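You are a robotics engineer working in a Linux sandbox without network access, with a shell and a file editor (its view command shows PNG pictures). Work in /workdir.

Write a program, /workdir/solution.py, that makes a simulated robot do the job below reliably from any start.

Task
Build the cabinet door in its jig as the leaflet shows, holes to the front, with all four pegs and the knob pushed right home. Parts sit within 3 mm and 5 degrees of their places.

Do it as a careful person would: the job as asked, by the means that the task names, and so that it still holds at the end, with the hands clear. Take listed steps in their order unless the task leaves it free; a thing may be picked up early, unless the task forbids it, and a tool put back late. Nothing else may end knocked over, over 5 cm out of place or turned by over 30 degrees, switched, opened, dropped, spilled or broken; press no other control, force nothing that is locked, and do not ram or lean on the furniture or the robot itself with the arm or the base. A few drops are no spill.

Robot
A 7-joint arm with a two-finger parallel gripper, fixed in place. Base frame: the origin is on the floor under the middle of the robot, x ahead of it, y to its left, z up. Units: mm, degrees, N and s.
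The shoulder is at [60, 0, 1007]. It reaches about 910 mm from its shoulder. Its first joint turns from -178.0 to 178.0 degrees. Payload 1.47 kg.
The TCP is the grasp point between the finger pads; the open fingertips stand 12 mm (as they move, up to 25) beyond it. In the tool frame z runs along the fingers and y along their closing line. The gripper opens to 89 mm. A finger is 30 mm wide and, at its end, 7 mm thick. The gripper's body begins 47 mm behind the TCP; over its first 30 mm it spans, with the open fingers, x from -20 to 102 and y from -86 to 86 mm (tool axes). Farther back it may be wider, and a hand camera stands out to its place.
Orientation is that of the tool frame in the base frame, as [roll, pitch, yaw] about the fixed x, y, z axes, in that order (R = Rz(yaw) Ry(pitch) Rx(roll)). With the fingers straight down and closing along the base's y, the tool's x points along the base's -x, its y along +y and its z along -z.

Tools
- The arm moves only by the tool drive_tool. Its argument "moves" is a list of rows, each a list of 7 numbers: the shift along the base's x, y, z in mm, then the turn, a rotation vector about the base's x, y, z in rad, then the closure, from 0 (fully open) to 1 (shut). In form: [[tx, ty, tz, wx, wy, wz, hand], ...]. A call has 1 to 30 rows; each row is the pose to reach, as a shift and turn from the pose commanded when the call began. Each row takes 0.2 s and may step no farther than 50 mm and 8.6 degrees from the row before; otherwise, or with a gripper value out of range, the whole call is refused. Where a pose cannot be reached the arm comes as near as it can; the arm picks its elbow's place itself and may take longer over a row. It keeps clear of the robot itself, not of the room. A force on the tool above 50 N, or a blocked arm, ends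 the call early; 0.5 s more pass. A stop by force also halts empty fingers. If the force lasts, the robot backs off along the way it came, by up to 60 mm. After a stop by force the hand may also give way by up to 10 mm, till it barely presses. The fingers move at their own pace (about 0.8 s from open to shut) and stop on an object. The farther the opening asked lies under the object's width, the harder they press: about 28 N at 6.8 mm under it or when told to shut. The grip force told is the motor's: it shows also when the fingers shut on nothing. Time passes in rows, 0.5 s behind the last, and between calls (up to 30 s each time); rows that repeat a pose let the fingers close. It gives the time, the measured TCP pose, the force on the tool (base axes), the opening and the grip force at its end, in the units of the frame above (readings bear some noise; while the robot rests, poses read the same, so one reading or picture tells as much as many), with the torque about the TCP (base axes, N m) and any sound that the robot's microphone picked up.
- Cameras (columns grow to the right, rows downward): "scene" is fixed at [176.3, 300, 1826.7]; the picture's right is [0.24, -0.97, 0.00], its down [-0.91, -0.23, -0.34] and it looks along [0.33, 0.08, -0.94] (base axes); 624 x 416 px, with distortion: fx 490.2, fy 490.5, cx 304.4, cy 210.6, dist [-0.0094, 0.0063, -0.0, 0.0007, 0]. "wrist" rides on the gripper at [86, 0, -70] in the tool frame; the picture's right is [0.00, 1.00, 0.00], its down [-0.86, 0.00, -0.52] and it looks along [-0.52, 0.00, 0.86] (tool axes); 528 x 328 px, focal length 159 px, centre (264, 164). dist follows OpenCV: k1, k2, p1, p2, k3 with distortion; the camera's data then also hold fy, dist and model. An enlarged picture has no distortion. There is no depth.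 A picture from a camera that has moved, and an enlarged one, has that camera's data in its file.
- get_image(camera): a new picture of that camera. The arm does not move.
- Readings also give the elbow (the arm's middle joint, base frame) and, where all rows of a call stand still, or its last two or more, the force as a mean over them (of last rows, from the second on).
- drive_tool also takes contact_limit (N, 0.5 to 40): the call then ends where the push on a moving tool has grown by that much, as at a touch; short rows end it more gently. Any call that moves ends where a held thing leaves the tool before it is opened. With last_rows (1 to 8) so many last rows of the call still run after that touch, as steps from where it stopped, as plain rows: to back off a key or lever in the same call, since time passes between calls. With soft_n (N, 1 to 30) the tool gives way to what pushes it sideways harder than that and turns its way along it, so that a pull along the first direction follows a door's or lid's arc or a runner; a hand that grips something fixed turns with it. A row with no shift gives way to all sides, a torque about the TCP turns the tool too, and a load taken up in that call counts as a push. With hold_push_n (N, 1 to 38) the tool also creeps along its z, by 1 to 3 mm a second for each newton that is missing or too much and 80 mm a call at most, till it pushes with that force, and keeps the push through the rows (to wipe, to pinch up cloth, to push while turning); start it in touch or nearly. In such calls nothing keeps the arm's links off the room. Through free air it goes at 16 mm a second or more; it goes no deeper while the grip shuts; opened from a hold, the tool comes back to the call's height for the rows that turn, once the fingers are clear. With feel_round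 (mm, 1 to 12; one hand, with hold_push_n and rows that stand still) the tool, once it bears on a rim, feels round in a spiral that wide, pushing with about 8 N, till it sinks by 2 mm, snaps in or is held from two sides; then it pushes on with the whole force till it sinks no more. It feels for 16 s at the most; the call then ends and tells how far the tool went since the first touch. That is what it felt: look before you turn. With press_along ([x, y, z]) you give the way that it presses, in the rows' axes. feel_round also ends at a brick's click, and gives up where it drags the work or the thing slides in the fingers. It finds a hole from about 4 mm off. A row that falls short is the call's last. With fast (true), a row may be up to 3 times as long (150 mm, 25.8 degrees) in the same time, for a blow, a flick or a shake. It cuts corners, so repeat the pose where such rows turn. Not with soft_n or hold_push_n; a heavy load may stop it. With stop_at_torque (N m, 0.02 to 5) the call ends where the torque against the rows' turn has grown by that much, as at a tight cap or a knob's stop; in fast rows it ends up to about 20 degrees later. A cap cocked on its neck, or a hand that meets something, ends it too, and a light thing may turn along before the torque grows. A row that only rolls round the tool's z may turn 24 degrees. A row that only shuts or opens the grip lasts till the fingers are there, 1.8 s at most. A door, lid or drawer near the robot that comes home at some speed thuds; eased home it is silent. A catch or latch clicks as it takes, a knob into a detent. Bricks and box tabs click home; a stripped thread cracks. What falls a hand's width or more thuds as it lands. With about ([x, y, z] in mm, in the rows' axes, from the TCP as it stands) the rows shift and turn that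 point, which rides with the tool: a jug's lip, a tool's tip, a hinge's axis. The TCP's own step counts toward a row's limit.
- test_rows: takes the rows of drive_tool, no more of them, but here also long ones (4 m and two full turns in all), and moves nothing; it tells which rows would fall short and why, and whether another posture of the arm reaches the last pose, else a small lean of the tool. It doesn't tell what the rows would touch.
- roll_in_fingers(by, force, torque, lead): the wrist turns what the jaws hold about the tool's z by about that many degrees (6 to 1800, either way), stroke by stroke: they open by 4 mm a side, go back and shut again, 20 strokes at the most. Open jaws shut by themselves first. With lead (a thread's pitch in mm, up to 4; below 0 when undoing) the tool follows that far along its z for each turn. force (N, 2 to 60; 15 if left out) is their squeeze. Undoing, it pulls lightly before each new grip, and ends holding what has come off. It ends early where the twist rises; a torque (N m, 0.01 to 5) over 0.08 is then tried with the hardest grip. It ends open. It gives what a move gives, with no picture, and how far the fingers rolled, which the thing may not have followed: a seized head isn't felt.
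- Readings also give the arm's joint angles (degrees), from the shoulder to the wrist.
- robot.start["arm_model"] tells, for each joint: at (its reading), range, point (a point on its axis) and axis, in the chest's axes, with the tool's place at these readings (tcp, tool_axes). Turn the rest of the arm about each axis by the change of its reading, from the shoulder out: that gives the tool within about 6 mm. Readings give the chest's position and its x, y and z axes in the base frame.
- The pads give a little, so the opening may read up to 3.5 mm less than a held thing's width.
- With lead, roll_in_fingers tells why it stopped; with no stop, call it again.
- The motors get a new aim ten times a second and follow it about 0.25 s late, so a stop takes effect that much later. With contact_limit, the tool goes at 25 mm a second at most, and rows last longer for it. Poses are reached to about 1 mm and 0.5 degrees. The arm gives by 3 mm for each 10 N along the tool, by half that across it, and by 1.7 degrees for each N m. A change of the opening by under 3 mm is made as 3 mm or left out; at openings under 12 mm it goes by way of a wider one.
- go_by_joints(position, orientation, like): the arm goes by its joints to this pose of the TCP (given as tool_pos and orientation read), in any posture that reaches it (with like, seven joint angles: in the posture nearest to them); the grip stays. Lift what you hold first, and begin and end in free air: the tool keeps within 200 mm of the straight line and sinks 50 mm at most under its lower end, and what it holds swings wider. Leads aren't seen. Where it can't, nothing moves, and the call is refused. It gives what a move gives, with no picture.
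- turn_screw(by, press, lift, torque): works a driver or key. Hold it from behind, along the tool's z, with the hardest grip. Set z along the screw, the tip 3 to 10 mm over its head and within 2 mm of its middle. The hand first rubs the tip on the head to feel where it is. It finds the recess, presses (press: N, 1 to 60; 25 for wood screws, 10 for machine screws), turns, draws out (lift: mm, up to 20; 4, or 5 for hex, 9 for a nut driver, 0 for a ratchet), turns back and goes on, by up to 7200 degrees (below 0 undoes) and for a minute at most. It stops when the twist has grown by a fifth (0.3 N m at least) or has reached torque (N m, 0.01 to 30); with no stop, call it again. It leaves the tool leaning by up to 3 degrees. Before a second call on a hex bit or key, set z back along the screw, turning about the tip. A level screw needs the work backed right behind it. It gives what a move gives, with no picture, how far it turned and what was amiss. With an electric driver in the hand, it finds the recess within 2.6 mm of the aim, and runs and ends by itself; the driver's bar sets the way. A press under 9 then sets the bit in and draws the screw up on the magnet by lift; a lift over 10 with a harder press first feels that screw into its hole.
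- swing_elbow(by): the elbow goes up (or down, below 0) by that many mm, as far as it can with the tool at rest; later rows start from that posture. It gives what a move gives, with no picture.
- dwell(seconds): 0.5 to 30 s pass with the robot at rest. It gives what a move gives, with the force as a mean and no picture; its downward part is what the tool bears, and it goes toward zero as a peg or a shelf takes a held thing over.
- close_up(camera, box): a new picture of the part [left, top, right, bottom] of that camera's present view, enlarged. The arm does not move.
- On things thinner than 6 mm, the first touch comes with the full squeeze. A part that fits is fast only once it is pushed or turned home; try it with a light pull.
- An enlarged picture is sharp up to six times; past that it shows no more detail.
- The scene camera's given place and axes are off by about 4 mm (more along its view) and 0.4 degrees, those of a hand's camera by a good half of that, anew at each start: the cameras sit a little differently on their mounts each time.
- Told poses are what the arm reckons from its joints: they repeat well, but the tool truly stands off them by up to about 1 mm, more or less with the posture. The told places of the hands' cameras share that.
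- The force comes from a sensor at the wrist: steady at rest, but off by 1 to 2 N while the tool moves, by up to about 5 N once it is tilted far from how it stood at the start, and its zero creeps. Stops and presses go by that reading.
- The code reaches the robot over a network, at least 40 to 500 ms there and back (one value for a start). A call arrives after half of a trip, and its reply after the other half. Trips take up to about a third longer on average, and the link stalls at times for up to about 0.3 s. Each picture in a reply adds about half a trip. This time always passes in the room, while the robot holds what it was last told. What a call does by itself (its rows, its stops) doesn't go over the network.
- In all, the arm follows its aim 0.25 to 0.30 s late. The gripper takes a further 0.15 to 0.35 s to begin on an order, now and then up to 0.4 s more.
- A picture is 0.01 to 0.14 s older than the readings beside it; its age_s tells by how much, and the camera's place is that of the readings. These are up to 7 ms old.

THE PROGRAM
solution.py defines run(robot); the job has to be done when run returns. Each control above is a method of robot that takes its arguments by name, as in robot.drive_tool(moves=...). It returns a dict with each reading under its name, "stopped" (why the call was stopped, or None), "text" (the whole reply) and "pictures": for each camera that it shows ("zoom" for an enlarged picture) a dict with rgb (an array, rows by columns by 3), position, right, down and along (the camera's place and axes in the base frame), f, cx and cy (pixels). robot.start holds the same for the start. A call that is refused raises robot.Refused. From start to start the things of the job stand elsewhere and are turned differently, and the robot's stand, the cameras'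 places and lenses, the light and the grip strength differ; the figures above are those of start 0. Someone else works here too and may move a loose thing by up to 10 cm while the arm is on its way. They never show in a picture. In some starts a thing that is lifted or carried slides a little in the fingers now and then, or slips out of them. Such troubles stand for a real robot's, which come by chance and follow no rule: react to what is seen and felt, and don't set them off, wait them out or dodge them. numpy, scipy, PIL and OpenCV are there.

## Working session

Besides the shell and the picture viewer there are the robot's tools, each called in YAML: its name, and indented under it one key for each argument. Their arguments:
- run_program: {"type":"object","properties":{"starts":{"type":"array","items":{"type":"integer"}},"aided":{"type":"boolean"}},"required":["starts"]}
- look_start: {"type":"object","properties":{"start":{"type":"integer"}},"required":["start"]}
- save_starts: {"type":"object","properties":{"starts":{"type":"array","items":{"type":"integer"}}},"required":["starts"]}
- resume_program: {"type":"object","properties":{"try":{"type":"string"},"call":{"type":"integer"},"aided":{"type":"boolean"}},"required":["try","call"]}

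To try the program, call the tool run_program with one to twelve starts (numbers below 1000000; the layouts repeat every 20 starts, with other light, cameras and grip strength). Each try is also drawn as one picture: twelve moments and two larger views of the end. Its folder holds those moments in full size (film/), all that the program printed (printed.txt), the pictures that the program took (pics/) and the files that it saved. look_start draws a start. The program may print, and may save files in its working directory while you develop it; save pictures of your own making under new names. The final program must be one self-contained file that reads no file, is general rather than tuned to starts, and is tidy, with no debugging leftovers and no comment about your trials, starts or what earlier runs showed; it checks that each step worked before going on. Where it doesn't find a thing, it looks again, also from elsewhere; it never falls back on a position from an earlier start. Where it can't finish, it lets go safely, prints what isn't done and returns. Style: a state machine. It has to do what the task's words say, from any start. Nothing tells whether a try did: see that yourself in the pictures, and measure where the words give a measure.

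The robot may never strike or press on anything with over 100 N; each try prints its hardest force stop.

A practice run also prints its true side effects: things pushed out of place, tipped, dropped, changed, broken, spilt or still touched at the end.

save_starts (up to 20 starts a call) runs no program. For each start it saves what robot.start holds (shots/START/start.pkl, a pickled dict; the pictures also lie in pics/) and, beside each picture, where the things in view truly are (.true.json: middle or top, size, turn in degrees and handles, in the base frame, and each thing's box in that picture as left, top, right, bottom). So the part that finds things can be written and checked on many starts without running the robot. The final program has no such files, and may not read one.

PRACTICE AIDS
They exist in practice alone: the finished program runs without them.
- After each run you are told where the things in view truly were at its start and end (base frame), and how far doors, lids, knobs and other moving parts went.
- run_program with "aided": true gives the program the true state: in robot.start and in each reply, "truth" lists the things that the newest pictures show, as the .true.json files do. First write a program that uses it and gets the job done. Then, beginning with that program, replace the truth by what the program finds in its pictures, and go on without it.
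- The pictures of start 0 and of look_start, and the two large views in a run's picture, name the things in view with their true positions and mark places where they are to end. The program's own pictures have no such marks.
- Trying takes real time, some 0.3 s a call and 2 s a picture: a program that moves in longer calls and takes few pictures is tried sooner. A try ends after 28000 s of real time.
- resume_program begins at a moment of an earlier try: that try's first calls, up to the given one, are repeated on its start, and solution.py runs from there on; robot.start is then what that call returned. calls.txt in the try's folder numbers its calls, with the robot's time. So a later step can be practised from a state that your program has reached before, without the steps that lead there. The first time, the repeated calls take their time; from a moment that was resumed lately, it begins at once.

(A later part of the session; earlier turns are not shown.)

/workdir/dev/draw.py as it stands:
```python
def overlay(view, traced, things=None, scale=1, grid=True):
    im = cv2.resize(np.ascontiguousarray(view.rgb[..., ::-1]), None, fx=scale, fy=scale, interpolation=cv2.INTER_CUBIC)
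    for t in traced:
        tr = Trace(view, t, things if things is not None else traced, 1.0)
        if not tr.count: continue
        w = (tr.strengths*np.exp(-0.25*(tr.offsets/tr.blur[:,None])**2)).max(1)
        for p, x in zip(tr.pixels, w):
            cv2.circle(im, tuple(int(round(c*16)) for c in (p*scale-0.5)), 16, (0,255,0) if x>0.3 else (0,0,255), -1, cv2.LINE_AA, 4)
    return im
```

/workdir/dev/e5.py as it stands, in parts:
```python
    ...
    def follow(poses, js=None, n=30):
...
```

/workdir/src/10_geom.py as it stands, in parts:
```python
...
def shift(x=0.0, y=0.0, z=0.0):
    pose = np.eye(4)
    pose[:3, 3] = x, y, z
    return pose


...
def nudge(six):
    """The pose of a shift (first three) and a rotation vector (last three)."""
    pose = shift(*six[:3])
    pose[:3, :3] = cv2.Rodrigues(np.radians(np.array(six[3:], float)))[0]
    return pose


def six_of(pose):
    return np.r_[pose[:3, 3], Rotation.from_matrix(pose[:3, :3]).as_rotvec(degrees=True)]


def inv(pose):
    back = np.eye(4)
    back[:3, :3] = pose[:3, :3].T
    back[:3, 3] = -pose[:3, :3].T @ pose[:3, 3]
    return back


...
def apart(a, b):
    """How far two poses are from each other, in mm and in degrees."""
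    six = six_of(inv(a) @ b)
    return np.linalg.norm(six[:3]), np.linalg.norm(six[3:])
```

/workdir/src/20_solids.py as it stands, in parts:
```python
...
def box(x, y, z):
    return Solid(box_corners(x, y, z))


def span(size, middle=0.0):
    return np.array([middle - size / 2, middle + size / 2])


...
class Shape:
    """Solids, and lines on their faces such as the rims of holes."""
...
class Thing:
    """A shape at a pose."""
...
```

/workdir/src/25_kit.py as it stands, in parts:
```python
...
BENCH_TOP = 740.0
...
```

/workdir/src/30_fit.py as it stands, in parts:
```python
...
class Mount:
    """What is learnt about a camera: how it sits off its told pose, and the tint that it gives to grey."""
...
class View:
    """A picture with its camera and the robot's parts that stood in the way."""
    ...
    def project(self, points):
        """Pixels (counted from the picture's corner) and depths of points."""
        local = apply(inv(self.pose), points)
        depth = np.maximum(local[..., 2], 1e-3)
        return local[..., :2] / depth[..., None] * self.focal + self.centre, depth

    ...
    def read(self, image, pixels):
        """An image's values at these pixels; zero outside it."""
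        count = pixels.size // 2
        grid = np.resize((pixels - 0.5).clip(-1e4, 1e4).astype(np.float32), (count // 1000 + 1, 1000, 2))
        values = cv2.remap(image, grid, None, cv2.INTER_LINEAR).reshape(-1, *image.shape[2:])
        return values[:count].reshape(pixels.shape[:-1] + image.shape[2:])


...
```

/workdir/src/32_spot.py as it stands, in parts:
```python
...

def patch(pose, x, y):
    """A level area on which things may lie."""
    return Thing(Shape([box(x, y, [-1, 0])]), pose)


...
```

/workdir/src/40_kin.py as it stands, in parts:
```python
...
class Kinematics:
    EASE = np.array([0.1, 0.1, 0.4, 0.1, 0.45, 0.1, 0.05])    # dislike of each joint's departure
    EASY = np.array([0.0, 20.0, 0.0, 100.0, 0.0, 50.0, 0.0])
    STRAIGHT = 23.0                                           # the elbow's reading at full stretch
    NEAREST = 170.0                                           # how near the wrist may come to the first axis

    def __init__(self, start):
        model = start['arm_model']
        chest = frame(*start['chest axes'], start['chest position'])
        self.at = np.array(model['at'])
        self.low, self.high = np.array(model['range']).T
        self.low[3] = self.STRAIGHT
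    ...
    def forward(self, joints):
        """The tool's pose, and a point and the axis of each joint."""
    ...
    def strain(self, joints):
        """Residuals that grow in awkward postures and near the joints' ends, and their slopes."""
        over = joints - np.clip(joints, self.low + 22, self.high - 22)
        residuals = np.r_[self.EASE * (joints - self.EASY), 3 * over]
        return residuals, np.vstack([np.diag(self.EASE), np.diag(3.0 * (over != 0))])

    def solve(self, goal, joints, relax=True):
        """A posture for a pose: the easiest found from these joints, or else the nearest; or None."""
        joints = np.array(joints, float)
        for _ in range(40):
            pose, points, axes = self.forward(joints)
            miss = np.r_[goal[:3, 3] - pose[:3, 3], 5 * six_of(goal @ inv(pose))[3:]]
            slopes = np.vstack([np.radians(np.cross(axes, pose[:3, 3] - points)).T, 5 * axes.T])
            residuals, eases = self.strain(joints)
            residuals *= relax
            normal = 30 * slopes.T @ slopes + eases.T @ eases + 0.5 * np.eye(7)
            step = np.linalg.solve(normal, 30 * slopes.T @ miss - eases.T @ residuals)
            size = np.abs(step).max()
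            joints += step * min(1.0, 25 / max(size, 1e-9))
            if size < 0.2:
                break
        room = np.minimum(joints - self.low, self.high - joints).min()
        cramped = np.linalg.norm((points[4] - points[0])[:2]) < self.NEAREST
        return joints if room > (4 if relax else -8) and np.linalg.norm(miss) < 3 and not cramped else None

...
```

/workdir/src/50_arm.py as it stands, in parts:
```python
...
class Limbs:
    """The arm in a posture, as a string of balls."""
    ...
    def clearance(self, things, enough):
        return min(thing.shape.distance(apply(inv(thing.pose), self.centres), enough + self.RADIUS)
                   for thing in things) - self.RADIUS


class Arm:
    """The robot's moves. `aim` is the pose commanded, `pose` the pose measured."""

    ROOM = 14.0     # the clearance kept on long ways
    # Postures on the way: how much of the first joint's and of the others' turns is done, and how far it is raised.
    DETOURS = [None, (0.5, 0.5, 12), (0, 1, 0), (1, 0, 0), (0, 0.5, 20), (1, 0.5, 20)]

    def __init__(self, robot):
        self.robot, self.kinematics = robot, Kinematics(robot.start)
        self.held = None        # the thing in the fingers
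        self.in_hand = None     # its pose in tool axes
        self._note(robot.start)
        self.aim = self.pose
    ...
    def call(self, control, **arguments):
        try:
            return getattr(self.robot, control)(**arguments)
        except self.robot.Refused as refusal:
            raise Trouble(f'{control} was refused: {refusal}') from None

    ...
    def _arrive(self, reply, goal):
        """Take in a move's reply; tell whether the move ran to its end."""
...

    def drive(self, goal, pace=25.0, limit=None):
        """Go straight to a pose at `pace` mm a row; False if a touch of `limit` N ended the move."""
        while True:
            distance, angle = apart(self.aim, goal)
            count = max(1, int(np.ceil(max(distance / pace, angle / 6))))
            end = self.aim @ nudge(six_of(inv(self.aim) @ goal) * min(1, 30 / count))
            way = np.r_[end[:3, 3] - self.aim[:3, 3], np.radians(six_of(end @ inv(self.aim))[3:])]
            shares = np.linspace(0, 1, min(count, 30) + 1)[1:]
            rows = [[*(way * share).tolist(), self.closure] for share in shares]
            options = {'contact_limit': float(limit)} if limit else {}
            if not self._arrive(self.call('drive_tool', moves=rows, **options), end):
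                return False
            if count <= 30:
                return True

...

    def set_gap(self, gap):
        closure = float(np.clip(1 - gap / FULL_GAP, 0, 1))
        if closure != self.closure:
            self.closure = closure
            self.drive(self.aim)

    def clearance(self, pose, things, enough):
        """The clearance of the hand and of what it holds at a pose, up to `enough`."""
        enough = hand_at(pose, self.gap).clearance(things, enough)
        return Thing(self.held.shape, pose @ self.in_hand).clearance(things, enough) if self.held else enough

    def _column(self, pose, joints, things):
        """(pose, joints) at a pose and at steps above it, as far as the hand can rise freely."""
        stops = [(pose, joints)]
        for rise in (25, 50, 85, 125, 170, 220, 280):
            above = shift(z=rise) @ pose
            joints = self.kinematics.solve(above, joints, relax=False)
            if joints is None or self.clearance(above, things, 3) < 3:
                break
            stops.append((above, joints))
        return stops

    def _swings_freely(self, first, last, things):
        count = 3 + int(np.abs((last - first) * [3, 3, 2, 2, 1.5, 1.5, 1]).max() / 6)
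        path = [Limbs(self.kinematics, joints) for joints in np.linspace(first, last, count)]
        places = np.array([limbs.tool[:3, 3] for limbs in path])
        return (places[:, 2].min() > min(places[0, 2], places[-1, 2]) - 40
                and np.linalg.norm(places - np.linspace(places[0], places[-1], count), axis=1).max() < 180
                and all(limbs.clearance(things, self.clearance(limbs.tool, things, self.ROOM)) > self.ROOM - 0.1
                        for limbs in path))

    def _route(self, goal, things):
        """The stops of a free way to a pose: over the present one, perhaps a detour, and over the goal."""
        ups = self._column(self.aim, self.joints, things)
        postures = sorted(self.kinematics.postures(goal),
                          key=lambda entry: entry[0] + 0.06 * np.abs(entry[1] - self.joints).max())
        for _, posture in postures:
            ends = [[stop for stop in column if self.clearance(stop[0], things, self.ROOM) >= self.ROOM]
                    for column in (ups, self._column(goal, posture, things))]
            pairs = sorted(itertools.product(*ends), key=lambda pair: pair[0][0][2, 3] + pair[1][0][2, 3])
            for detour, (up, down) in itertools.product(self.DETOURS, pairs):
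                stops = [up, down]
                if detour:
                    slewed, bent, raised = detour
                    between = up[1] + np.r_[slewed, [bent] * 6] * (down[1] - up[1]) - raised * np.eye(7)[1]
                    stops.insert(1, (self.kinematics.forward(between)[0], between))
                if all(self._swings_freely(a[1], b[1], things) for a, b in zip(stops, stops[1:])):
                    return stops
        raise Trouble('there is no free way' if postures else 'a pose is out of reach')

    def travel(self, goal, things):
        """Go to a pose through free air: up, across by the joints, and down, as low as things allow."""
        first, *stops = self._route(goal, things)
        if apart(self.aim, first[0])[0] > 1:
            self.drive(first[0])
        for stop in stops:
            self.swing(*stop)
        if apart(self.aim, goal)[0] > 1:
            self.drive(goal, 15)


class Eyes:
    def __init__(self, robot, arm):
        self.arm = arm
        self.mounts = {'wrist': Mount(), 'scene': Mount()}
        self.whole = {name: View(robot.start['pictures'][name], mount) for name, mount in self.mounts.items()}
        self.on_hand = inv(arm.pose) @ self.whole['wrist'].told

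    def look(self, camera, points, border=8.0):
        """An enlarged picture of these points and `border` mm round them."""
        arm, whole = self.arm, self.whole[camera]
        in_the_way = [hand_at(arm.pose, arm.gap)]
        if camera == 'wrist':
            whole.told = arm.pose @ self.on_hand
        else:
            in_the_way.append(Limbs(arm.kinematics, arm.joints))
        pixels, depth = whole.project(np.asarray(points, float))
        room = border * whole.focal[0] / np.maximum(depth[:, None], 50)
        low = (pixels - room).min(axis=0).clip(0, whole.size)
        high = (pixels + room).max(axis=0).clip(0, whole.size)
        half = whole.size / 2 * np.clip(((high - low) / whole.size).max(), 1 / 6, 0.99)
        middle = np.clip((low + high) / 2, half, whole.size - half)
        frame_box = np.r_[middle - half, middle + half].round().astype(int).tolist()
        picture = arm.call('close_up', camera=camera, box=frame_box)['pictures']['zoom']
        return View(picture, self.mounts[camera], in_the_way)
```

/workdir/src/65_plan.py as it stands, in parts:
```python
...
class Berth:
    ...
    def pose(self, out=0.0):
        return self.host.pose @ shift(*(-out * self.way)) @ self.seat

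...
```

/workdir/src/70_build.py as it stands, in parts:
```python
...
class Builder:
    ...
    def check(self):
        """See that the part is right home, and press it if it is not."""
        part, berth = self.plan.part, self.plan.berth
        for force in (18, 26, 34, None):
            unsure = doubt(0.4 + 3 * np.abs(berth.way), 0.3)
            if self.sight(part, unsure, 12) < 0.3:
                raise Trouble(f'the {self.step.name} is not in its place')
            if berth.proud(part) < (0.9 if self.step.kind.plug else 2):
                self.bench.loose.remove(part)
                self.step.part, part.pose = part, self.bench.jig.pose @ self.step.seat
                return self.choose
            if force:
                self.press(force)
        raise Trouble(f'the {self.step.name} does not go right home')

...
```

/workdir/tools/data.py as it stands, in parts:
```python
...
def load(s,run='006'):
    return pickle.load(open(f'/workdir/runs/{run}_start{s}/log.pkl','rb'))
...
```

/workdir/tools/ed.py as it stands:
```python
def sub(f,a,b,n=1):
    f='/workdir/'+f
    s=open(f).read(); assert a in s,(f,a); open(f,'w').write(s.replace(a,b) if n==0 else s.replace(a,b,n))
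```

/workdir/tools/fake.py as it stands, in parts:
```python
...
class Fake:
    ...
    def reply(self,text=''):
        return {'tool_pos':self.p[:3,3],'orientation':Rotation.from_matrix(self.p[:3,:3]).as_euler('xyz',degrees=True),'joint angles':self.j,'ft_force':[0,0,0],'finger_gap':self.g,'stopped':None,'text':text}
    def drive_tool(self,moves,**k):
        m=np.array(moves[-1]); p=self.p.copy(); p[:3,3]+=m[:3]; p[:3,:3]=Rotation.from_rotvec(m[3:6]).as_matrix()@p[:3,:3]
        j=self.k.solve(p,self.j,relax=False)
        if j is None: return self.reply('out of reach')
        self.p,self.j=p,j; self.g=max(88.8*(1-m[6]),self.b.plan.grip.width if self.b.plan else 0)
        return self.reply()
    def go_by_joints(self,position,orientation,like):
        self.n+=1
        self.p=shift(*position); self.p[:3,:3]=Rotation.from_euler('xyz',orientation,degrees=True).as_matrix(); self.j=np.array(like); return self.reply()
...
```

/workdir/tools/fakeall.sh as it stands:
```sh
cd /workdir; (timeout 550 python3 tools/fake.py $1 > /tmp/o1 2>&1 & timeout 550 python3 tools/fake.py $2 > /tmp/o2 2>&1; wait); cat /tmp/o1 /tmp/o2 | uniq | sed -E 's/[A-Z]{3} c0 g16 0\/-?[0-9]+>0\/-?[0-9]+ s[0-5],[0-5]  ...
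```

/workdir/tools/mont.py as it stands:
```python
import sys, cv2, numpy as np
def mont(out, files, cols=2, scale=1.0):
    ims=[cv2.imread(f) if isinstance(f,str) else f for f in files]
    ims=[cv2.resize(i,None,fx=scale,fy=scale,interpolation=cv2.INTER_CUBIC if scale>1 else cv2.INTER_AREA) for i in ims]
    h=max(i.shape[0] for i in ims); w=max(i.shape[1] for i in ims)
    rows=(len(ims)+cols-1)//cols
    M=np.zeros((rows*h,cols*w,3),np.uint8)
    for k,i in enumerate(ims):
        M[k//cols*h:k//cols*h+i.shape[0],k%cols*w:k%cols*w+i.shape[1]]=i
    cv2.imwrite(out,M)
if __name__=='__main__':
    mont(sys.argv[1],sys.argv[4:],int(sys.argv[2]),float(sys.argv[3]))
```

```bash
cd /workdir && cat runs/015_start6/log.txt | cut -c1-420
```

```text
A
  t7.2 30 [ 21.  -5. -16. 111.  11.  64.  42.] plan [  3.  -5.   1. 112.  13.  64.  40.] err 0.7 0.2 | would fall short: row 24, 25, 26, 27, 28, 29, 30 (row 24: joint 7 at its end (1 is at the shoulder); short by 3.0 mm and 114.0 degrees; another posture of the arm reaches the last pose) | 
  t11.5 15 [ 12.   9. -23. 107.  30.  54. 108.] plan [-20.   8.  12. 108.  24.  52. 112.] err 0.6 0.1 | every row is in reach | 
B
  t14.8 10 [ 16.  -1. -16. 115.  19.  53.  60.] plan [ 15.  -1. -15. 115.  19.  53.  59.] err 0.6 0.2 | every row is in reach | 
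  t18.0 10 [ 28. -12. -16. 123.   6.  51.  12.] plan [ 18. -11.  -7. 123.   9.  51.  11.] err 0.6 0.3 | every row is in reach | 
  t21.0 9 [ 34. -21. -13. 130.  -7.  50. -25.] plan [ 20. -20.   0. 130.   0.  50. -30.] err 0.2 0.3 | every row is in reach | 
  t23.5 5 [ 42. -22. -14. 133.  -8.  47. -53.] plan [ 39. -22. -12. 133.  -7.  47. -54.] err 0.5 0.2 | every row is in reach | 
  t25.6 5 [ 51. -23. -18. 136. -12.  45. -80.] plan [ 43. -22. -11. 136.  -8.  44. -83.] err 0.5 0.1 | every row is in reach | 
  t27.9 5 [  59.  -25.  -20.  139.  -14.   42. -108.] plan [  48.  -23.  -10.  139.   -8.   41. -112.] err 0.8 0.2 | every row is in reach | 
  t30.5 5 [  67.  -26.  -23.  141.  -18.   40. -135.] plan [  53.  -24.   -9.  142.   -8.   38. -142.] err 1.0 0.3 | every row is in reach | 
  t32.8 5 [  75.  -28.  -25.  144.  -22.   38. -161.] plan [  57.  -25.   -8.  145.   -9.   36. -171.] err 0.4 0.4 | every row is in reach | 
D 480 25
  t40.0 30 [ 42. -19.   6. 139.  22.  45.  39.] plan [ 60. -19. -11. 139.  13.  43.  46.] err 0.5 0.2 | would fall short: row 24, 25, 26, 27, 28, 29, 30 (row 24: joint 7 at its end (1 is at the shoulder); short by 1.0 mm and 120.0 degrees; another posture of the arm reaches the last pose) | 
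  t43.4 10 [ 35. -16.  12. 136.  32.  48. 108.] plan [ 55. -16.  -6. 137.  25.  45. 113.] err 0.4 0.2 | every row is in reach | 
   mine [array([  85.,  -23.,  -28.,  144.,  -25.,   34., -155.]), array([ -1., -36.,  54., 142.,  43.,  41., 155.])]
  t45.0 2 [ 34. -19.  15. 140.  31.  43. 119.] plan  err 0.7 0.3 | every row is in reach | 
  t46.7 2 [ 32. -21.  19. 142.  30.  39. 131.] plan  err 0.4 0.1 | every row is in reach | 
  t48.4 2 [ 29. -22.  24. 143.  28.  36. 144.] plan  err 0.6 0.0 | every row is in reach | 
  t50.0 2 [ 25. -24.  29. 144.  25.  34. 158.] plan  err 0.4 0.3 | every row is in reach | 
  t51.7 2 [ 21. -26.  35. 144.  22.  33. 170.] plan  err 0.5 0.3 | every row is in reach | 
  t53.3 2 [  4. -33.  52. 142.  31.  38. 175.] plan  err 0.6 0.3 | every row is in reach | 
  t55.0 2 [ -0. -36.  56. 142.  35.  40. 175.] plan  err 0.8 7.5 | would fall short: row 2 (row 2: the arm would meet the robot's body; short by 0.0 mm and 8.0 degrees; another posture of the arm reaches the last pose) | time: 55.0
time: 55.0
tool_pos: [308.1, 367.0, 980.0]
orientation: [-180.0, 24.8, -142.5]
ft_force: [-0.3, -0.1, -0.3]
moment: [0.05, -0.03, -0.03]
finger_gap: 88.9
gripper_force: 0.0
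joint angles: [-0.3, -36.1, 55.6, 141.9, 34.8, 39.7, 175.2]
elbow: [-88.1, 44.1, 1261.0]
out of reach, approached as far as the arm can: row 2 (row 2: the arm would meet the robot's body; short by 0.0 mm and 8.0 degrees)
joints allow a turn about the tool's z of: [0.0, -360.0]
chest position: [0.0, 0.0, 1007.0]
chest axes: [[1.0, 0.0, 0.0], [0.0, 1.0, 0.0], [0.0, 0.0, 1.0]]
D 620 25
  t58.3 10 [  5.  15.  48. 108.  11.  46. 123.] plan [ 41.  11.   8. 108.  24.  48. 115.] err 1.4 0.4 | every row is in reach | 
   mine [array([ -10.,   15.,   68.,  116.,  -28.,   36., -156.]), array([129.,  30., -83., 115.,  44.,  42., 156.])]
  t60.0 2 [  7.  12.  46. 112.  11.  40. 133.] plan  err 0.7 0.1 | every row is in reach | 
  t61.7 2 [ 10.  10.  43. 114.   9.  37. 145.] plan  err 1.5 0.3 | every row is in reach | 
  t63.4 2 [ 13.   8.  41. 116.   4.  33. 160.] plan  err 0.8 0.2 | every row is in reach | 
  t65.2 2 [ 17.   7.  38. 117.  -3.  32. 176.] plan  err 1.1 0.4 | every row is in reach | 
  t67.2 2 [114.  12. -61. 117.  15.  33. 174.] plan  err 0.9 0.5 | every row is in reach | 
  t68.9 2 [129.  26. -79. 115.  31.  38. 175.] plan  err 0.6 0.3 | every row is in reach | 
  t70.6 2 [131.  32. -83. 114.  38.  41. 175.] plan  err 0.9 6.3 | would fall short: row 2 (row 2: the arm would meet the robot's body; short by 0.0 mm and 6.0 degrees; another posture of the arm reaches the last pose) | time: 70.6
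time: 70.6
tool_pos: [398.7, 475.8, 979.9]
orientation: [180.0, 25.5, -143.7]
ft_force: [-0.4, -0.1, -0.2]
moment: [0.03, -0.05, -0.03]
finger_gap: 88.9
gripper_force: 0.1
joint angles: [130.7, 32.1, -82.9, 114.2, 37.5, 40.6, 175.2]
elbow: [-5.0, 156.1, 1251.9]
out of reach, approached as far as the arm can: row 2 (row 2: the arm would meet the robot's body; short by 0.0 mm and 6.0 degrees)
joints allow a turn about the tool's z of: [0.0, -360.0]
chest position: [0.0, 0.0, 1007.0]
chest axes: [[1.0, 0.0, 0.0], [0.0, 1.0, 0.0], [0.0, 0.0, 1.0]]
D 480 0
  t74.3 12 [128. -16. -66. 117. -16.  70. 149.] plan [ 53.  -6.   3. 118.   0.  68. 136.] err 1.2 0.5 | every row is in reach | 
   mine [array([ 137.,  -24.,  -71.,  117.,  -24.,   73., -155.]), array([-36., -42.,  73., 115.,  40.,  82., 154.])]
  t76.0 2 [126. -14. -64. 117. -14.  70. 157.] plan  err 1.1 0.4 | every row is in reach | 
  t77.7 2 [125. -14. -63. 117. -13.  70. 167.] plan  err 1.0 0.4 | every row is in reach | 
  t79.5 2 [122. -13. -61. 117. -12.  70. 176.] plan  err 0.9 0.4 | every row is in reach | 
  t81.4 2 [ 48.  -6.   8. 118.   1.  68. 175.] plan  err 0.9 0.3 | every row is in reach | 
  t83.2 2 [-13. -14.  63. 118.  14.  70. 175.] plan  err 0.6 0.3 | every row is in reach | 
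  t84.8 2 [-27. -26.  72. 117.  26.  74. 175.] plan  err 0.1 0.3 | every row is in reach | 
  t86.3 2 [-29. -28.  72. 117.  28.  75. 175.] plan  err 0.4 8.1 | would fall short: row 1, 2 (row 1: the arm would meet the robot's body; short by 0.0 mm and 3.0 degrees; another posture of the arm reaches the last pose) | time: 86.3
time: 86.3
tool_pos: [308.8, 367.4, 1000.0]
orientation: [179.9, -0.2, -141.9]
ft_force: [-0.1, 0.3, -0.2]
moment: [-0.05, -0.01, 0.0]
finger_gap: 88.9
gripper_force: 0.0
joint angles: [-29.0, -28.2, 72.5, 116.6, 28.0, 74.7, 175.2]
elbow: [-25.1, 104.0, 1273.0]
out of reach, approached as far as the arm can: row 1 (row 1: the arm would meet the robot's body; short by 0.0 mm and 3.0 degrees)
joints allow a turn about the tool's z of: [0.0, -360.0]
chest position: [0.0, 0.0, 1007.0]
chest axes: [[1.0, 0.0, 0.0], [0.0, 1.0, 0.0], [0.0, 0.0, 1.0]]
D 620 0
  t89.9 11 [ 12.  34.  60.  82. -30.  81. 152.] plan [ 54.  22.   1.  83.  -0.  75. 135.] err 0.5 0.1 | every row is in reach | 
   mine [array([  11.,   35.,   62.,   82.,  -31.,   81., -157.]), array([104.,  47., -79.,  81.,  46.,  89., 158.])]
  t91.6 2 [ 13.  33.  58.  82. -28.  80. 162.] plan  err 0.9 0.3 | every row is in reach | 
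  t93.3 2 [ 14.  32.  56.  82. -26.  80. 170.] plan  err 0.8 0.3 | every row is in reach | 
  t95.1 2 [ 24.  27.  41.  82. -18.  78. 175.] plan  err 1.0 0.3 | every row is in reach | 
  t96.8 2 [ 52.  22.   4.  83.  -2.  76. 176.] plan  err 0.6 0.4 | every row is in reach | 
  t99.3 2 [ 82.  26. -36.  83.  15.  77. 176.] plan  err 0.8 0.2 | every row is in reach | 
  t100.9 2 [ 99.  36. -64.  82.  32.  82. 175.] plan  err 0.9 0.3 | every row is in reach | 
  t102.7 2 [105.  53. -86.  80.  53.  94. 175.] plan  err 1.1 0.2 | every row is in reach | 
  t104.3 2 [  97.   83. -120.   78.   89.  121.  176.] plan  err 1.3 1.7 | every row is in reach | 
  t106.6 2 [  97.   84. -121.   77.   90.  122.  175.] plan  err 0.5 12.0 | would fall short: row 1, 2 (row 1: joint 7 at its end (1 is at the shoulder); short by 0.0 mm and 5.0 degrees; another posture of the arm reaches the last pose) | time: 106.6
time: 106.6
tool_pos: [398.4, 474.5, 1000.1]
orientation: [-179.8, -0.1, -158.0]
ft_force: [-0.3, -0.3, -0.3]
moment: [0.02, -0.03, 0.0]
finger_gap: 88.9
gripper_force: 0.0
joint angles: [96.6, 83.6, -121.2, 77.4, 90.0, 121.9, 175.4]
elbow: [72.0, 291.2, 1067.0]
out of reach, approached as far as the arm can: row 1 (row 1: joint 7 at its end (1 is at the shoulder); short by 0.0 mm and 5.0 degrees)
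joints allow a turn about the tool's z of: [0.0, -350.0]
chest position: [0.0, 0.0, 1007.0]
chest axes: [[1.0, 0.0, 0.0], [0.0, 1.0, 0.0], [0.0, 0.0, 1.0]]
D 560 45
  t111.7 19 [ 113.   88. -114.  129.  120.  123.   82.] plan [ 45.  -3.  -0. 129.  60.  42.  82.] err 0.7 0.2 | every row is in reach | 
   mine [array([  34.,   -9.,   17.,  145.,  -24.,   -2., -153.]), array([  6., -12.,  56., 144.,  40.,  -1., 155.])]
  t113.5 2 [ 119.   92. -115.  134.  121.  115.   91.] plan  err 0.4 0.3 | every row is in reach | 
  t115.5 2 [ 119.  106. -119.  139.  130.  117.  108.] plan  err 0.9 0.4 | every row is in reach | 
  t117.3 2 [ 120.  116. -121.  142.  134.  114.  122.] plan  err 0.7 0.3 | every row is in reach | 
  t118.9 2 [ 122.  117. -121.  142.  132.  111.  126.] plan  err 0.2 6.3 | would fall short: row 2 (row 2: the arm would meet the robot's body; short by 0.0 mm and 6.0 degrees; another posture of the arm reaches the last pose) | time: 118.9
time: 118.9
tool_pos: [359.9, 429.2, 980.0]
orientation: [-179.9, 44.9, -113.6]
ft_force: [-0.4, -0.3, -0.2]
moment: [0.1, -0.05, -0.04]
finger_gap: 88.9
gripper_force: 0.0
joint angles: [122.3, 117.2, -121.1, 142.1, 132.3, 111.4, 125.6]
elbow: [-48.1, 255.0, 897.2]
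out of reach, approached as far as the arm can: row 2 (row 2: the arm would meet the robot's body; short by 0.0 mm and 6.0 degrees)
joints allow a turn about the tool's z of: [0.0, -300.0]
chest position: [0.0, 0.0, 1007.0]
chest axes: [[1.0, 0.0, 0.0], [0.0, 1.0, 0.0], [0.0, 0.0, 1.0]]
```

View /workdir/runs/015_start6/film.png

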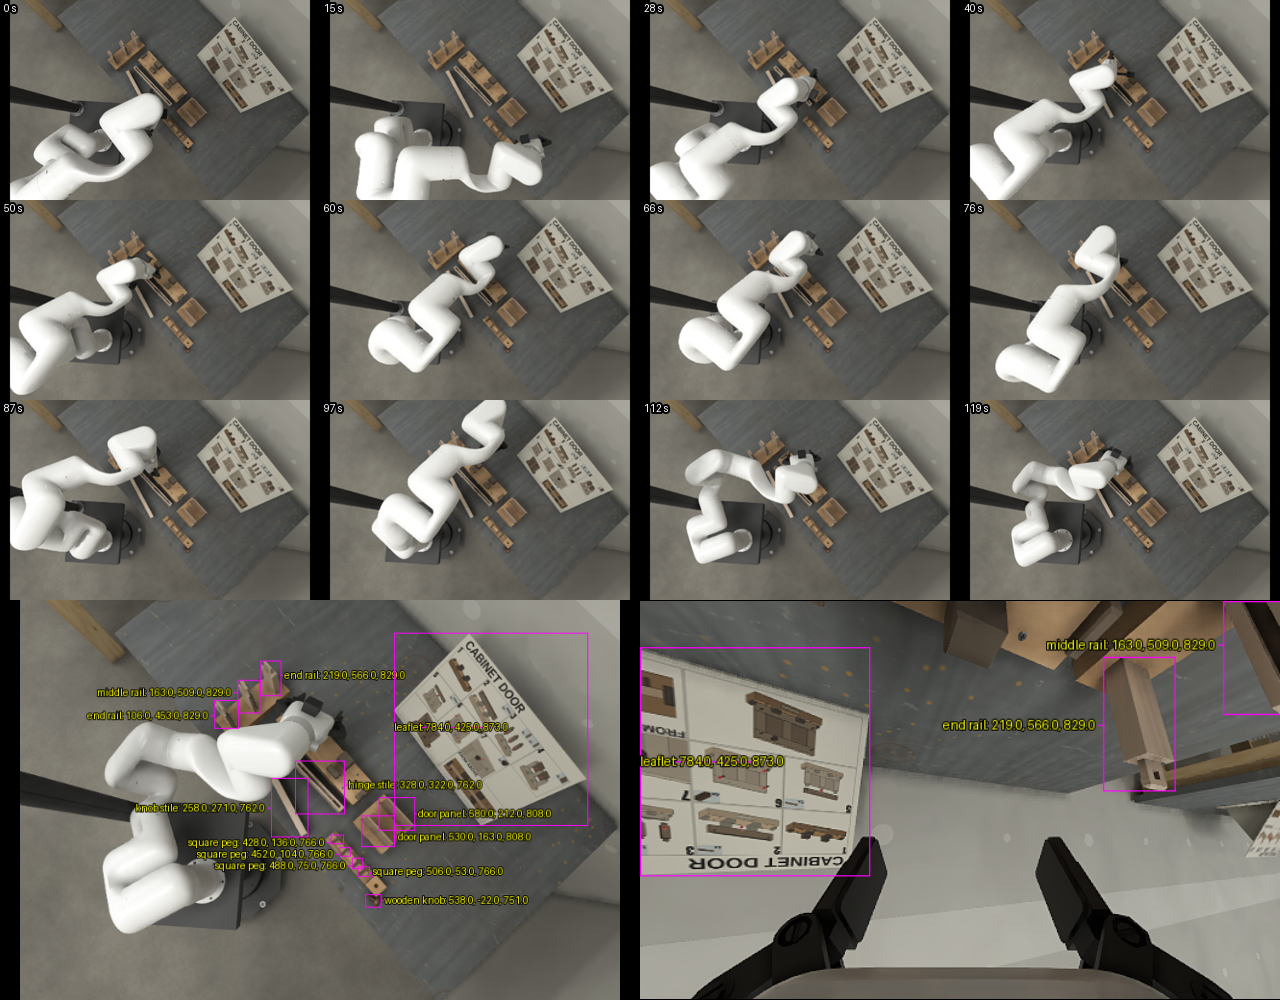

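```bash
cd /workdir && cat > /tmp/m.py <<'E'
exec(open('/workdir/tools/data.py').read())
ims=[]
for s in range(20):
    st=pickle.load(open(f'/workdir/shots/{s}/start.pkl','rb')); p=st['pictures']['scene']
    print(s,np.round(p['position']),np.round(p['along'],2), st['joint angles'])
    v=View(p,Mount()); im=np.ascontiguousarray(p['rgb'][...,::-1]).copy()
    for x in range(-300,301,100):
        for y in range(-300,501,100):
            q=v.project(np.array([[x,y,0.]]))[0][0]
            cv2.circle(im,tuple(q.astype(int)),3 if x==0 or y==0 else 1,(0,0,255),-1)
    cv2.imwrite(f'/tmp/s{s:02d}.png',im)
E
python3 /tmp/m.py; python3 tools/mont.py /tmp/mast.png 3 0.7 /tmp/s00.png /tmp/s01.png /tmp/s06.png /tmp/s10.png /tmp/s12.png /tmp/s15.png
```

```text
0 [ 176.  300. 1827.] [ 0.33  0.08 -0.94] [91.7, -1.4, 0.5, 106.4, 0.0, 75.0, -87.8]
1 [ 305.    4. 1839.] [ 0.21  0.24 -0.95] [-42.2, -14.0, 22.1, 112.7, 5.3, 80.4, 158.4]
2 [ 510.  -15. 1835.] [-0.06  0.26 -0.96] [80.1, -56.4, -45.1, 116.3, -38.0, 106.2, -141.3]
3 [ 321.  -15. 1823.] [ 0.16  0.17 -0.97] [63.3, -10.0, 1.0, 106.3, 0.2, 83.7, -115.8]
4 [ 447.   70. 1930.] [ 0.11  0.15 -0.98] [-102.1, -42.1, 55.9, 117.7, 33.8, 89.2, 125.0]
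5 [ 320. -176. 1850.] [ 0.17  0.28 -0.94] [68.5, -22.3, 0.6, 128.0, 0.2, 74.3, -110.9]
6 [ 364.  101. 1822.] [-0.01  0.14 -0.99] [63.0, -35.7, -24.3, 120.6, -13.8, 92.5, -137.8]
7 [-419.  722. 1718.] [ 0.65 -0.38 -0.66] [64.9, -16.2, -31.5, 118.5, -8.6, 75.5, -143.4]
8 [ 504.  -24. 1850.] [-0.02  0.26 -0.96] [63.8, 2.2, 3.4, 98.6, -0.1, 79.3, -112.8]
9 [ 174.  354. 1820.] [ 0.31 -0.18 -0.93] [73.7, -21.3, 2.4, 119.6, 0.8, 81.7, -104.1]
10 [ 151. -217. 1864.] [ 0.33  0.07 -0.94] [49.0, 3.9, 0.4, 88.1, 0.0, 88.0, -130.5]
11 [ 236.  270. 1830.] [ 0.15 -0.11 -0.98] [-96.6, -48.2, 53.7, 119.1, 37.0, 93.5, 128.2]
12 [ 528.  154. 1872.] [ 0.06  0.13 -0.99] [95.4, -32.7, -60.0, 121.2, -28.6, 78.1, -133.8]
13 [ 428. -329. 1667.] [ 0.07  0.59 -0.8 ] [70.8, 5.8, 0.1, 86.7, 0.0, 87.4, -109.2]
14 [ 289.   73. 1837.] [ 0.3   0.21 -0.93] [38.0, -7.6, -0.4, 111.8, -0.1, 75.7, -142.4]
15 [ 307.  -95. 1815.] [ 0.16  0.23 -0.96] [77.2, 4.9, 0.9, 87.7, -0.1, 87.3, -102.0]
16 [ 324.   27. 2159.] [ 0.12  0.27 -0.96] [67.3, -37.8, -36.1, 122.5, -21.1, 89.5, -142.6]
17 [ 419.   80. 1828.] [ 0.06  0.3  -0.95] [57.8, -18.1, -37.3, 123.3, -11.4, 71.6, -154.5]
18 [ 300. -266. 1621.] [ 0.22  0.61 -0.77] [91.3, -2.2, 0.6, 111.1, 0.1, 71.0, -88.2]
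19 [ 243.  -67. 2158.] [ 0.14  0.25 -0.96] [46.1, -0.6, 0.2, 95.2, 0.0, 85.4, -133.8]
```

View /tmp/mast.png

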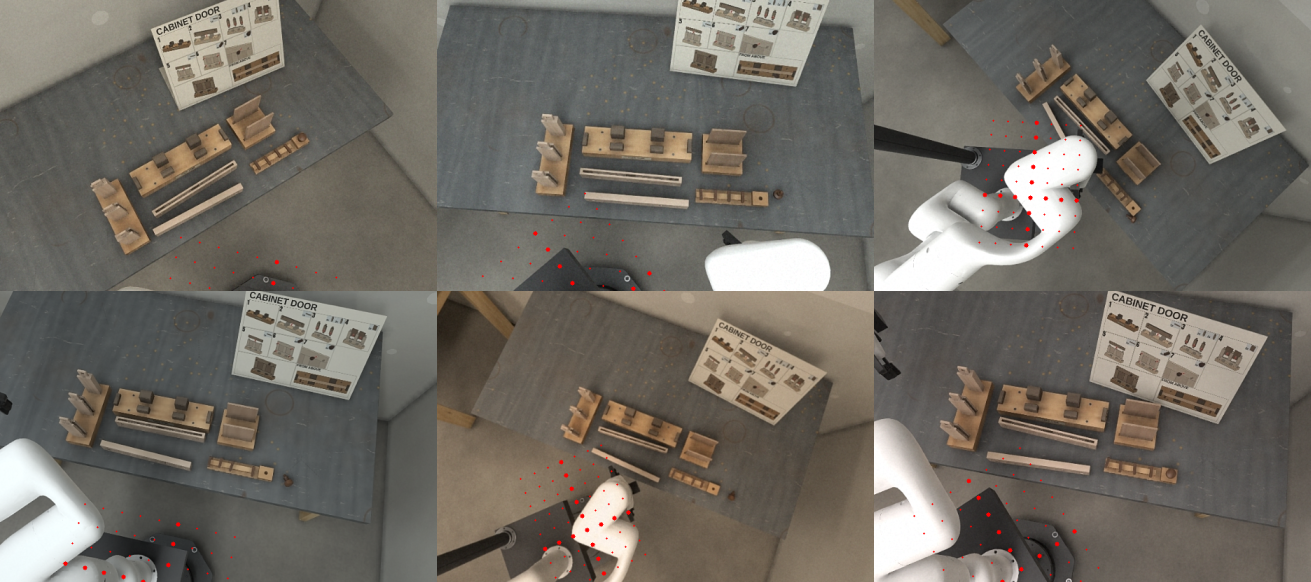

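```bash
cd /workdir && cat > /tmp/m.py <<'E'
exec(open('/workdir/tools/data.py').read())
for s,px in ((6,(140,223)),(12,(104,353))):
    st=pickle.load(open(f'/workdir/shots/{s}/start.pkl','rb')); p=st['pictures']['scene']
    v=View(p,Mount()); d=v.pose[:3,:3]@np.r_[(np.array(px)-v.centre)/v.focal,1]; e=v.pose[:3,3]
    print(e+d*(745-e[2])/d[2])
K=Kinematics(st)
for j in ([-0.3, -36.1, 55.6, 141.9, 34.8, 39.7, 175.2],[130.7, 32.1, -82.9, 114.2, 37.5, 40.6, 175.2],[-29.0, -28.2, 72.5, 116.6, 28.0, 74.7, 175.2],[122.3, 117.2, -121.1, 142.1, 132.3, 111.4, 125.6],[-21,18,14,117,29,34,103],[56,-21,-8,150,-9,26,-171]):
    P,pts,ax=K.forward(np.array(j)); print(j); print(np.c_[pts,ax][1:5].round(1))
a,b=np.array([-21,18,14,117,29,34,103]),np.array([56,-21,-8,150,-9,26,-171])
for q in np.linspace(a,b,9): print(K.forward(q)[0][:3,3].round())
E
python3 /tmp/m.py; python3 tools/mont.py /tmp/mast.png 2 1 /tmp/s07.png /tmp/s08.png /tmp/s02.png /tmp/s11.png
```

```text
[-96.1 188.6 745. ]
[-89.08 156.75 745.  ]
[-0.3, -36.1, 55.6, 141.9, 34.8, 39.7, 175.2]
[[  60.     0.1 1006.9    0.     1.     0. ]
 [-112.7    1.  1243.6   -0.6    0.     0.8]
 [ -88.5   44.3 1261.1   -0.7    0.6   -0.5]
 [ 167.6  267.7 1172.7    0.7    0.5   -0.4]]
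[130.7, 32.1, -82.9, 114.2, 37.5, 40.6, 175.2]
[[  60.     0.1 1006.9   -0.8   -0.7    0. ]
 [ -41.5  118.1 1255.1   -0.3    0.4    0.8]
 [  -5.6  156.3 1251.7   -0.6    0.6   -0.5]
 [ 253.9  378.3 1170.1    0.8    0.5   -0.4]]
[-29.0, -28.2, 72.5, 116.6, 28.0, 74.7, 175.2]
[[  60.     0.1 1006.9    0.5    0.9    0. ]
 [ -61.1   67.3 1265.1   -0.4    0.2    0.9]
 [ -24.7  104.4 1272.5   -0.6    0.7   -0.5]
 [ 246.6  325.8 1247.     0.8    0.5   -0.3]]
[122.3, 117.2, -121.1, 142.1, 132.3, 111.4, 125.6]
[[  60.     0.1 1006.9   -0.8   -0.5    0. ]
 [ -79.3  220.4  873.    -0.5    0.8   -0.5]
 [ -47.9  254.9  897.2    0.6   -0.1   -0.8]
 [ 220.2  266.1 1123.7    0.7   -0.2    0.6]]
[-21, 18, 14, 117, 29, 34, 103]
[[  60.     0.1 1006.9    0.4    0.9    0. ]
 [ 144.5  -32.3 1285.6    0.3   -0.1    1. ]
 [ 194.3  -37.7 1269.8    0.1    1.     0.1]
 [ 492.1  -63.8 1085.6    0.7   -0.    -0.7]]
[56, -21, -8, 150, -9, 26, -171]
[[  60.     0.1 1006.9   -0.8    0.6    0. ]
 [   1.2  -87.  1280.4   -0.2   -0.3    0.9]
 [  34.5  -50.7 1299.1   -0.7    0.7    0. ]
 [ 236.8  190.  1143.     0.5    0.6   -0.6]]
[628. -29. 869.]
[611.  31. 881.]
[588.  87. 894.]
[559. 138. 907.]
[525. 185. 919.]
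[487. 227. 930.]
[445. 264. 939.]
[398. 296. 946.]
[349. 322. 951.]
```

View /tmp/mast.png

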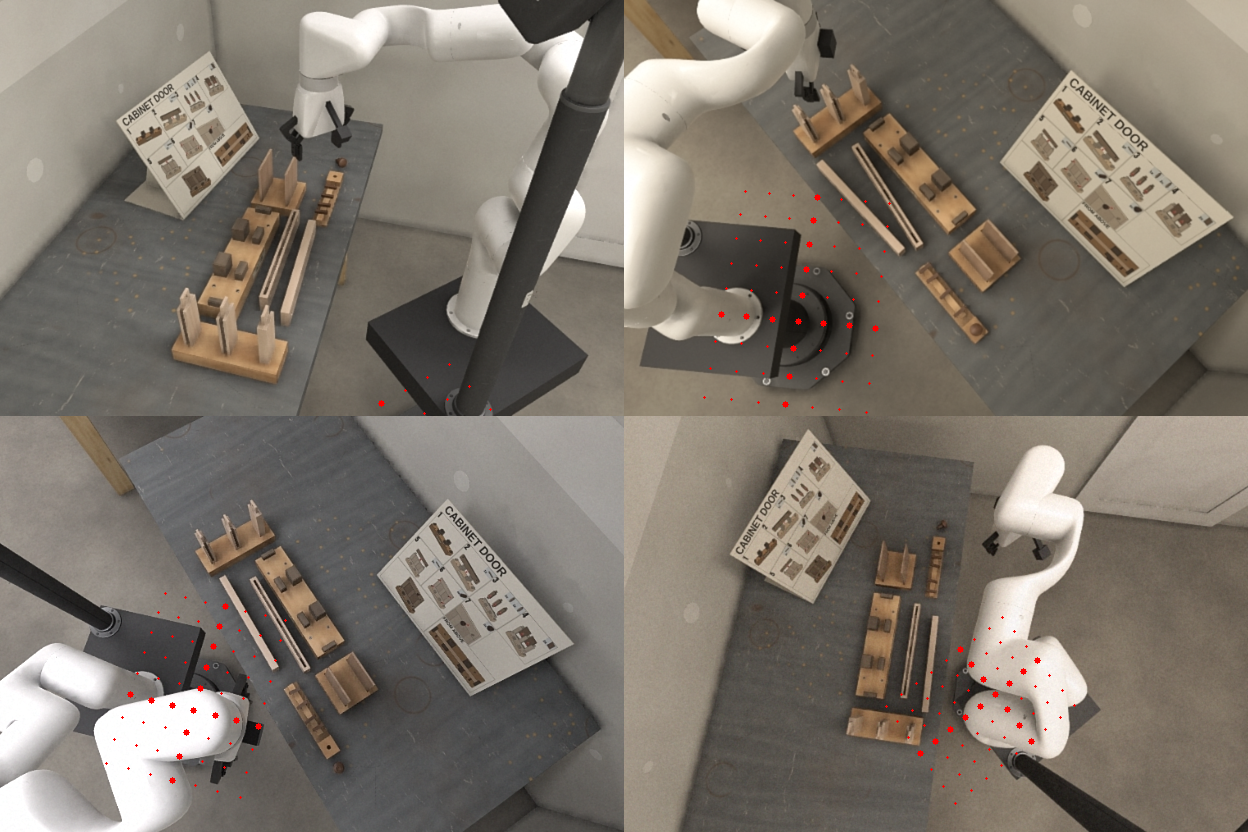

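```bash
cd /workdir
cat tools/ed.py; cat > /tmp/e.py <<'E'
import sys; sys.path.insert(0,'/workdir/tools')
from ed import sub
sub('src/40_kin.py',"""    STRAIGHT = 23.0 ""","""    MARGINS = np.array([22, 22, 22, 22, 22, 22, 9])           # how far each joint should stay from its ends
    MAST = np.array([-90.0, 165.0])                           # the pole on the robot's stand
    STRAIGHT = 23.0 """)
sub('src/40_kin.py',"self.low + 22, self.high - 22","self.low + self.MARGINS, self.high - self.MARGINS")
sub('src/40_kin.py',"""        cramped = np.linalg.norm((points[4] - points[0])[:2]) < self.NEAREST
""","""        cramped = (np.linalg.norm((points[4] - points[0])[:2]) < self.NEAREST
                   or np.linalg.norm(points[3, :2] - self.MAST) < 135)
""")
s=open('/workdir/src/50_arm.py').read()
a=s.index('    def drive(self'); b=s.index('    def set_gap')
s=s[:a]+'''    def follow(self, poses, limit=None):
        """Go through poses, one a row; False if a touch of `limit` N ended the move."""
        options = {'contact_limit': float(limit)} if limit else {}
        for some in np.array_split(poses, 1 + len(poses) // 25):
            rows = [[*(pose - self.aim)[:3, 3].tolist(), *np.radians(six_of(pose @ inv(self.aim))[3:]).tolist(),
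                     self.closure] for pose in some]
            if not self._arrive(self.call('drive_tool', moves=rows, **options), some[-1]):
                return False
        return True

    def drive(self, goal, pace=25.0, limit=None):
        """Go straight to a pose at `pace` mm a row."""
        distance, angle = apart(self.aim, goal)
        shares = np.linspace(0, 1, 2 + int(max(distance / pace, angle / 6)))[1:]
        return self.follow([self.aim @ nudge(share * six_of(inv(self.aim) @ goal)) for share in shares], limit)

    def swing(self, first, last):
        """Go from one stop (pose, joints) to the next on the way that even turns of the joints give."""
        shares = np.linspace(0, 1, 400)
        misses = [six_of(inv(self.kinematics.forward(joints)[0]) @ pose) for pose, joints in (first, last)]

        def pose_at(share):
            joints = first[1] + share * (last[1] - first[1])
            return self.kinematics.forward(joints)[0] @ nudge(misses[0] + share * (misses[1] - misses[0]))

        shares = np.linspace(0, 1, 25)
        rows = np.cumsum([0] + [max(np.divide(apart(pose_at(a), pose_at(b)), [40, 7]))
                                for a, b in zip(shares, shares[1:])])
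        self.follow([pose_at(np.interp(row, rows, shares)) for row in np.linspace(0, rows[-1], 2 + int(rows[-1]))[1:]])

'''.replace("        shares = np.linspace(0, 1, 400)\n","")+s[b:]
a=s.index('    def travel(self'); b=s.index('class Eyes')
s=s[:a]+'''    def travel(self, goal, things):
        """Go to a pose through free air: up, across and down, as low as things allow."""
        stops = self._route(goal, things)
        if apart(self.aim, stops[0][0])[0] > 1:
            self.drive(stops[0][0])
        for first, last in zip(stops, stops[1:]):
            self.swing(first, last)
        planned, present = (self.kinematics.forward(joints)[1][3, 2] for joints in (stops[-1][1], self.joints))
        if planned - present > 20:
            self._arrive(self.call('swing_elbow', by=float(planned - present)), self.aim)
        if apart(self.aim, goal)[0] > 1:
            self.drive(goal, 15)


'''+s[b:]
open('/workdir/src/50_arm.py','w').write(s)
sub('src/50_arm.py','''        path = [Limbs(self.kinematics, joints) for joints in np.linspace(first, last, count)]
        places = np.array([limbs.tool[:3, 3] for limbs in path])
        return (places[:, 2].min() > min(places[0, 2], places[-1, 2]) - 40
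                and np.linalg.norm(places - np.linspace(places[0], places[-1], count), axis=1).max() < 180
                and all(limbs.clearance(things, self.clearance(limbs.tool, things, self.ROOM)) > self.ROOM - 0.1
                        for limbs in path))
''','''        path = (Limbs(self.kinematics, joints) for joints in np.linspace(first, last, count))
        return all(self._roomy(limbs.tool, things) and limbs.clearance(things, self.ROOM) > self.ROOM - 0.1
                   for limbs in path)
''')
sub('src/50_arm.py','''    def _column(self''','''    def _roomy(self, pose, things):
        return self.clearance(pose, [self.CLUTTER, *things], self.ROOM) >= self.ROOM

    def _column(self''')
sub('src/50_arm.py','''if self.clearance(stop[0], things, self.ROOM) >= self.ROOM]''','''if self._roomy(stop[0], things)]''')
sub('src/50_arm.py','''    # Postures on the way''','''    CLUTTER = patch(shift(z=BENCH_TOP + 45), span(4000), span(4000), 300)      # what may lie about unknown
    # Postures on the way''')
sub('src/32_spot.py','''def patch(pose, x, y):
    """A level area on which things may lie."""
    return Thing(Shape([box(x, y, [-1, 0])]), pose)''','''def patch(pose, x, y, depth=1):
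    """A level area on which things may lie."""
    return Thing(Shape([box(x, y, [-depth, 0])]), pose)''')
sub('src/70_build.py','''        for force in (18, 26, 34, None):''','''        for force in (22, 32, None):''')
sub('src/70_build.py','''< (0.9 if self.step.kind.plug else 2):''','''< (0.7 if force and self.step.kind.plug else 2.2):''')
sub('tools/fake.py','''        m=np.array(moves[-1]); p=self.p.copy(); p[:3,3]+=m[:3]; p[:3,:3]=Rotation.from_rotvec(m[3:6]).as_matrix()@p[:3,:3]
        j=self.k.solve(p,self.j,relax=False)
        if j is None: return self.reply('out of reach')
        self.p,self.j=p,j; self.g''','''        p0=self.p.copy(); self.n+=len(moves); assert len(moves)<=30
        for m in np.array(moves):
            p=p0.copy(); p[:3,3]+=m[:3]; p[:3,:3]=Rotation.from_rotvec(m[3:6]).as_matrix()@p[:3,:3]
            d,a=apart(p,self.p); assert d<49 and a<8.5,(d,a)
            j=self.k.solve(p,self.j,relax=False)
            if j is None: print('OOR',self.j); return self.reply('out of reach')
            self.p,self.j=p,j
        self.g''')
sub('tools/fake.py','''    def go_by_joints(self,position,orientation,like):''','''    def swing_elbow(self,by):
        j=self.k.solve(self.p,self.j); self.j=self.j if j is None else j; return self.reply()
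    def go_by_joints(self,position,orientation,like):''')
E
python3 /tmp/e.py && sh tools/fakeall.sh "0 2" "1 6" 2>&1 | cut -c1-700
```

```text
def sub(f,a,b,n=1):
    f='/workdir/'+f
    s=open(f).read(); assert a in s,(f,a); open(f,'w').write(s.replace(a,b) if n==0 else s.replace(a,b,n))
0 17s swings 980 END c15 g16 18/89v>18/89v s0,0 | PAN c5 g16 15/-180^>15/-180^ s0,0 | PAN c5 g16 15/0^>15/0^ s0,0 | KNO c19 g16 45/59^>45/90v s0,1
OOR [131.7   13.6  -61.57 115.22  13.96  58.9  -71.52]
grasp: a pose is out of reach
OOR [131.92  13.67 -61.83 115.27  14.07  58.96 -71.57]
grasp: a pose is out of reach
OOR [132.07  13.74 -62.01 115.27  14.16  58.98 -71.64]
grasp: a pose is out of reach
OOR [132.23  13.81 -62.19 115.26  14.26  59.   -71.71]
grasp: a pose is out of reach
OOR [132.38  13.88 -62.38 115.26  14.35  59.02 -71.78]
grasp: a pose is out of reach
Not done: middle rail, right rail, left panel, right panel, knob stile, lower left peg, lower right peg, upper left peg, upper right peg, knob
2 3s swings 136 MID c0 g16 0/180>0/-180 s0,0
approach: there is no free way
OOR [   2.69   -5.03   45.66  143.25    7.17   15.46 -182.48]
recover: a pose is out of reach
OOR [-31.72 -16.21  62.61 141.56  32.66  30.29 140.14]
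carry: a pose is out of reach
OOR [-13.97 -21.52  51.61 141.09  33.53  33.91 147.8 ]
carry: a pose is out of reach
OOR [ -2.95 -24.86  45.18 143.64  33.43  33.94 152.9 ]
carry: a pose is out of reach
1 32s swings 1019 KNO c40 g16 18/123v>63/0^ PERCH s0,8 | KNO c10 g16 0/0>18/90v s0,0
6 12s swings 831 PEG c16 g5 25/82v>25/90v s11,0 | KNO c30 g10 14/-74>18/90v s0,0
```

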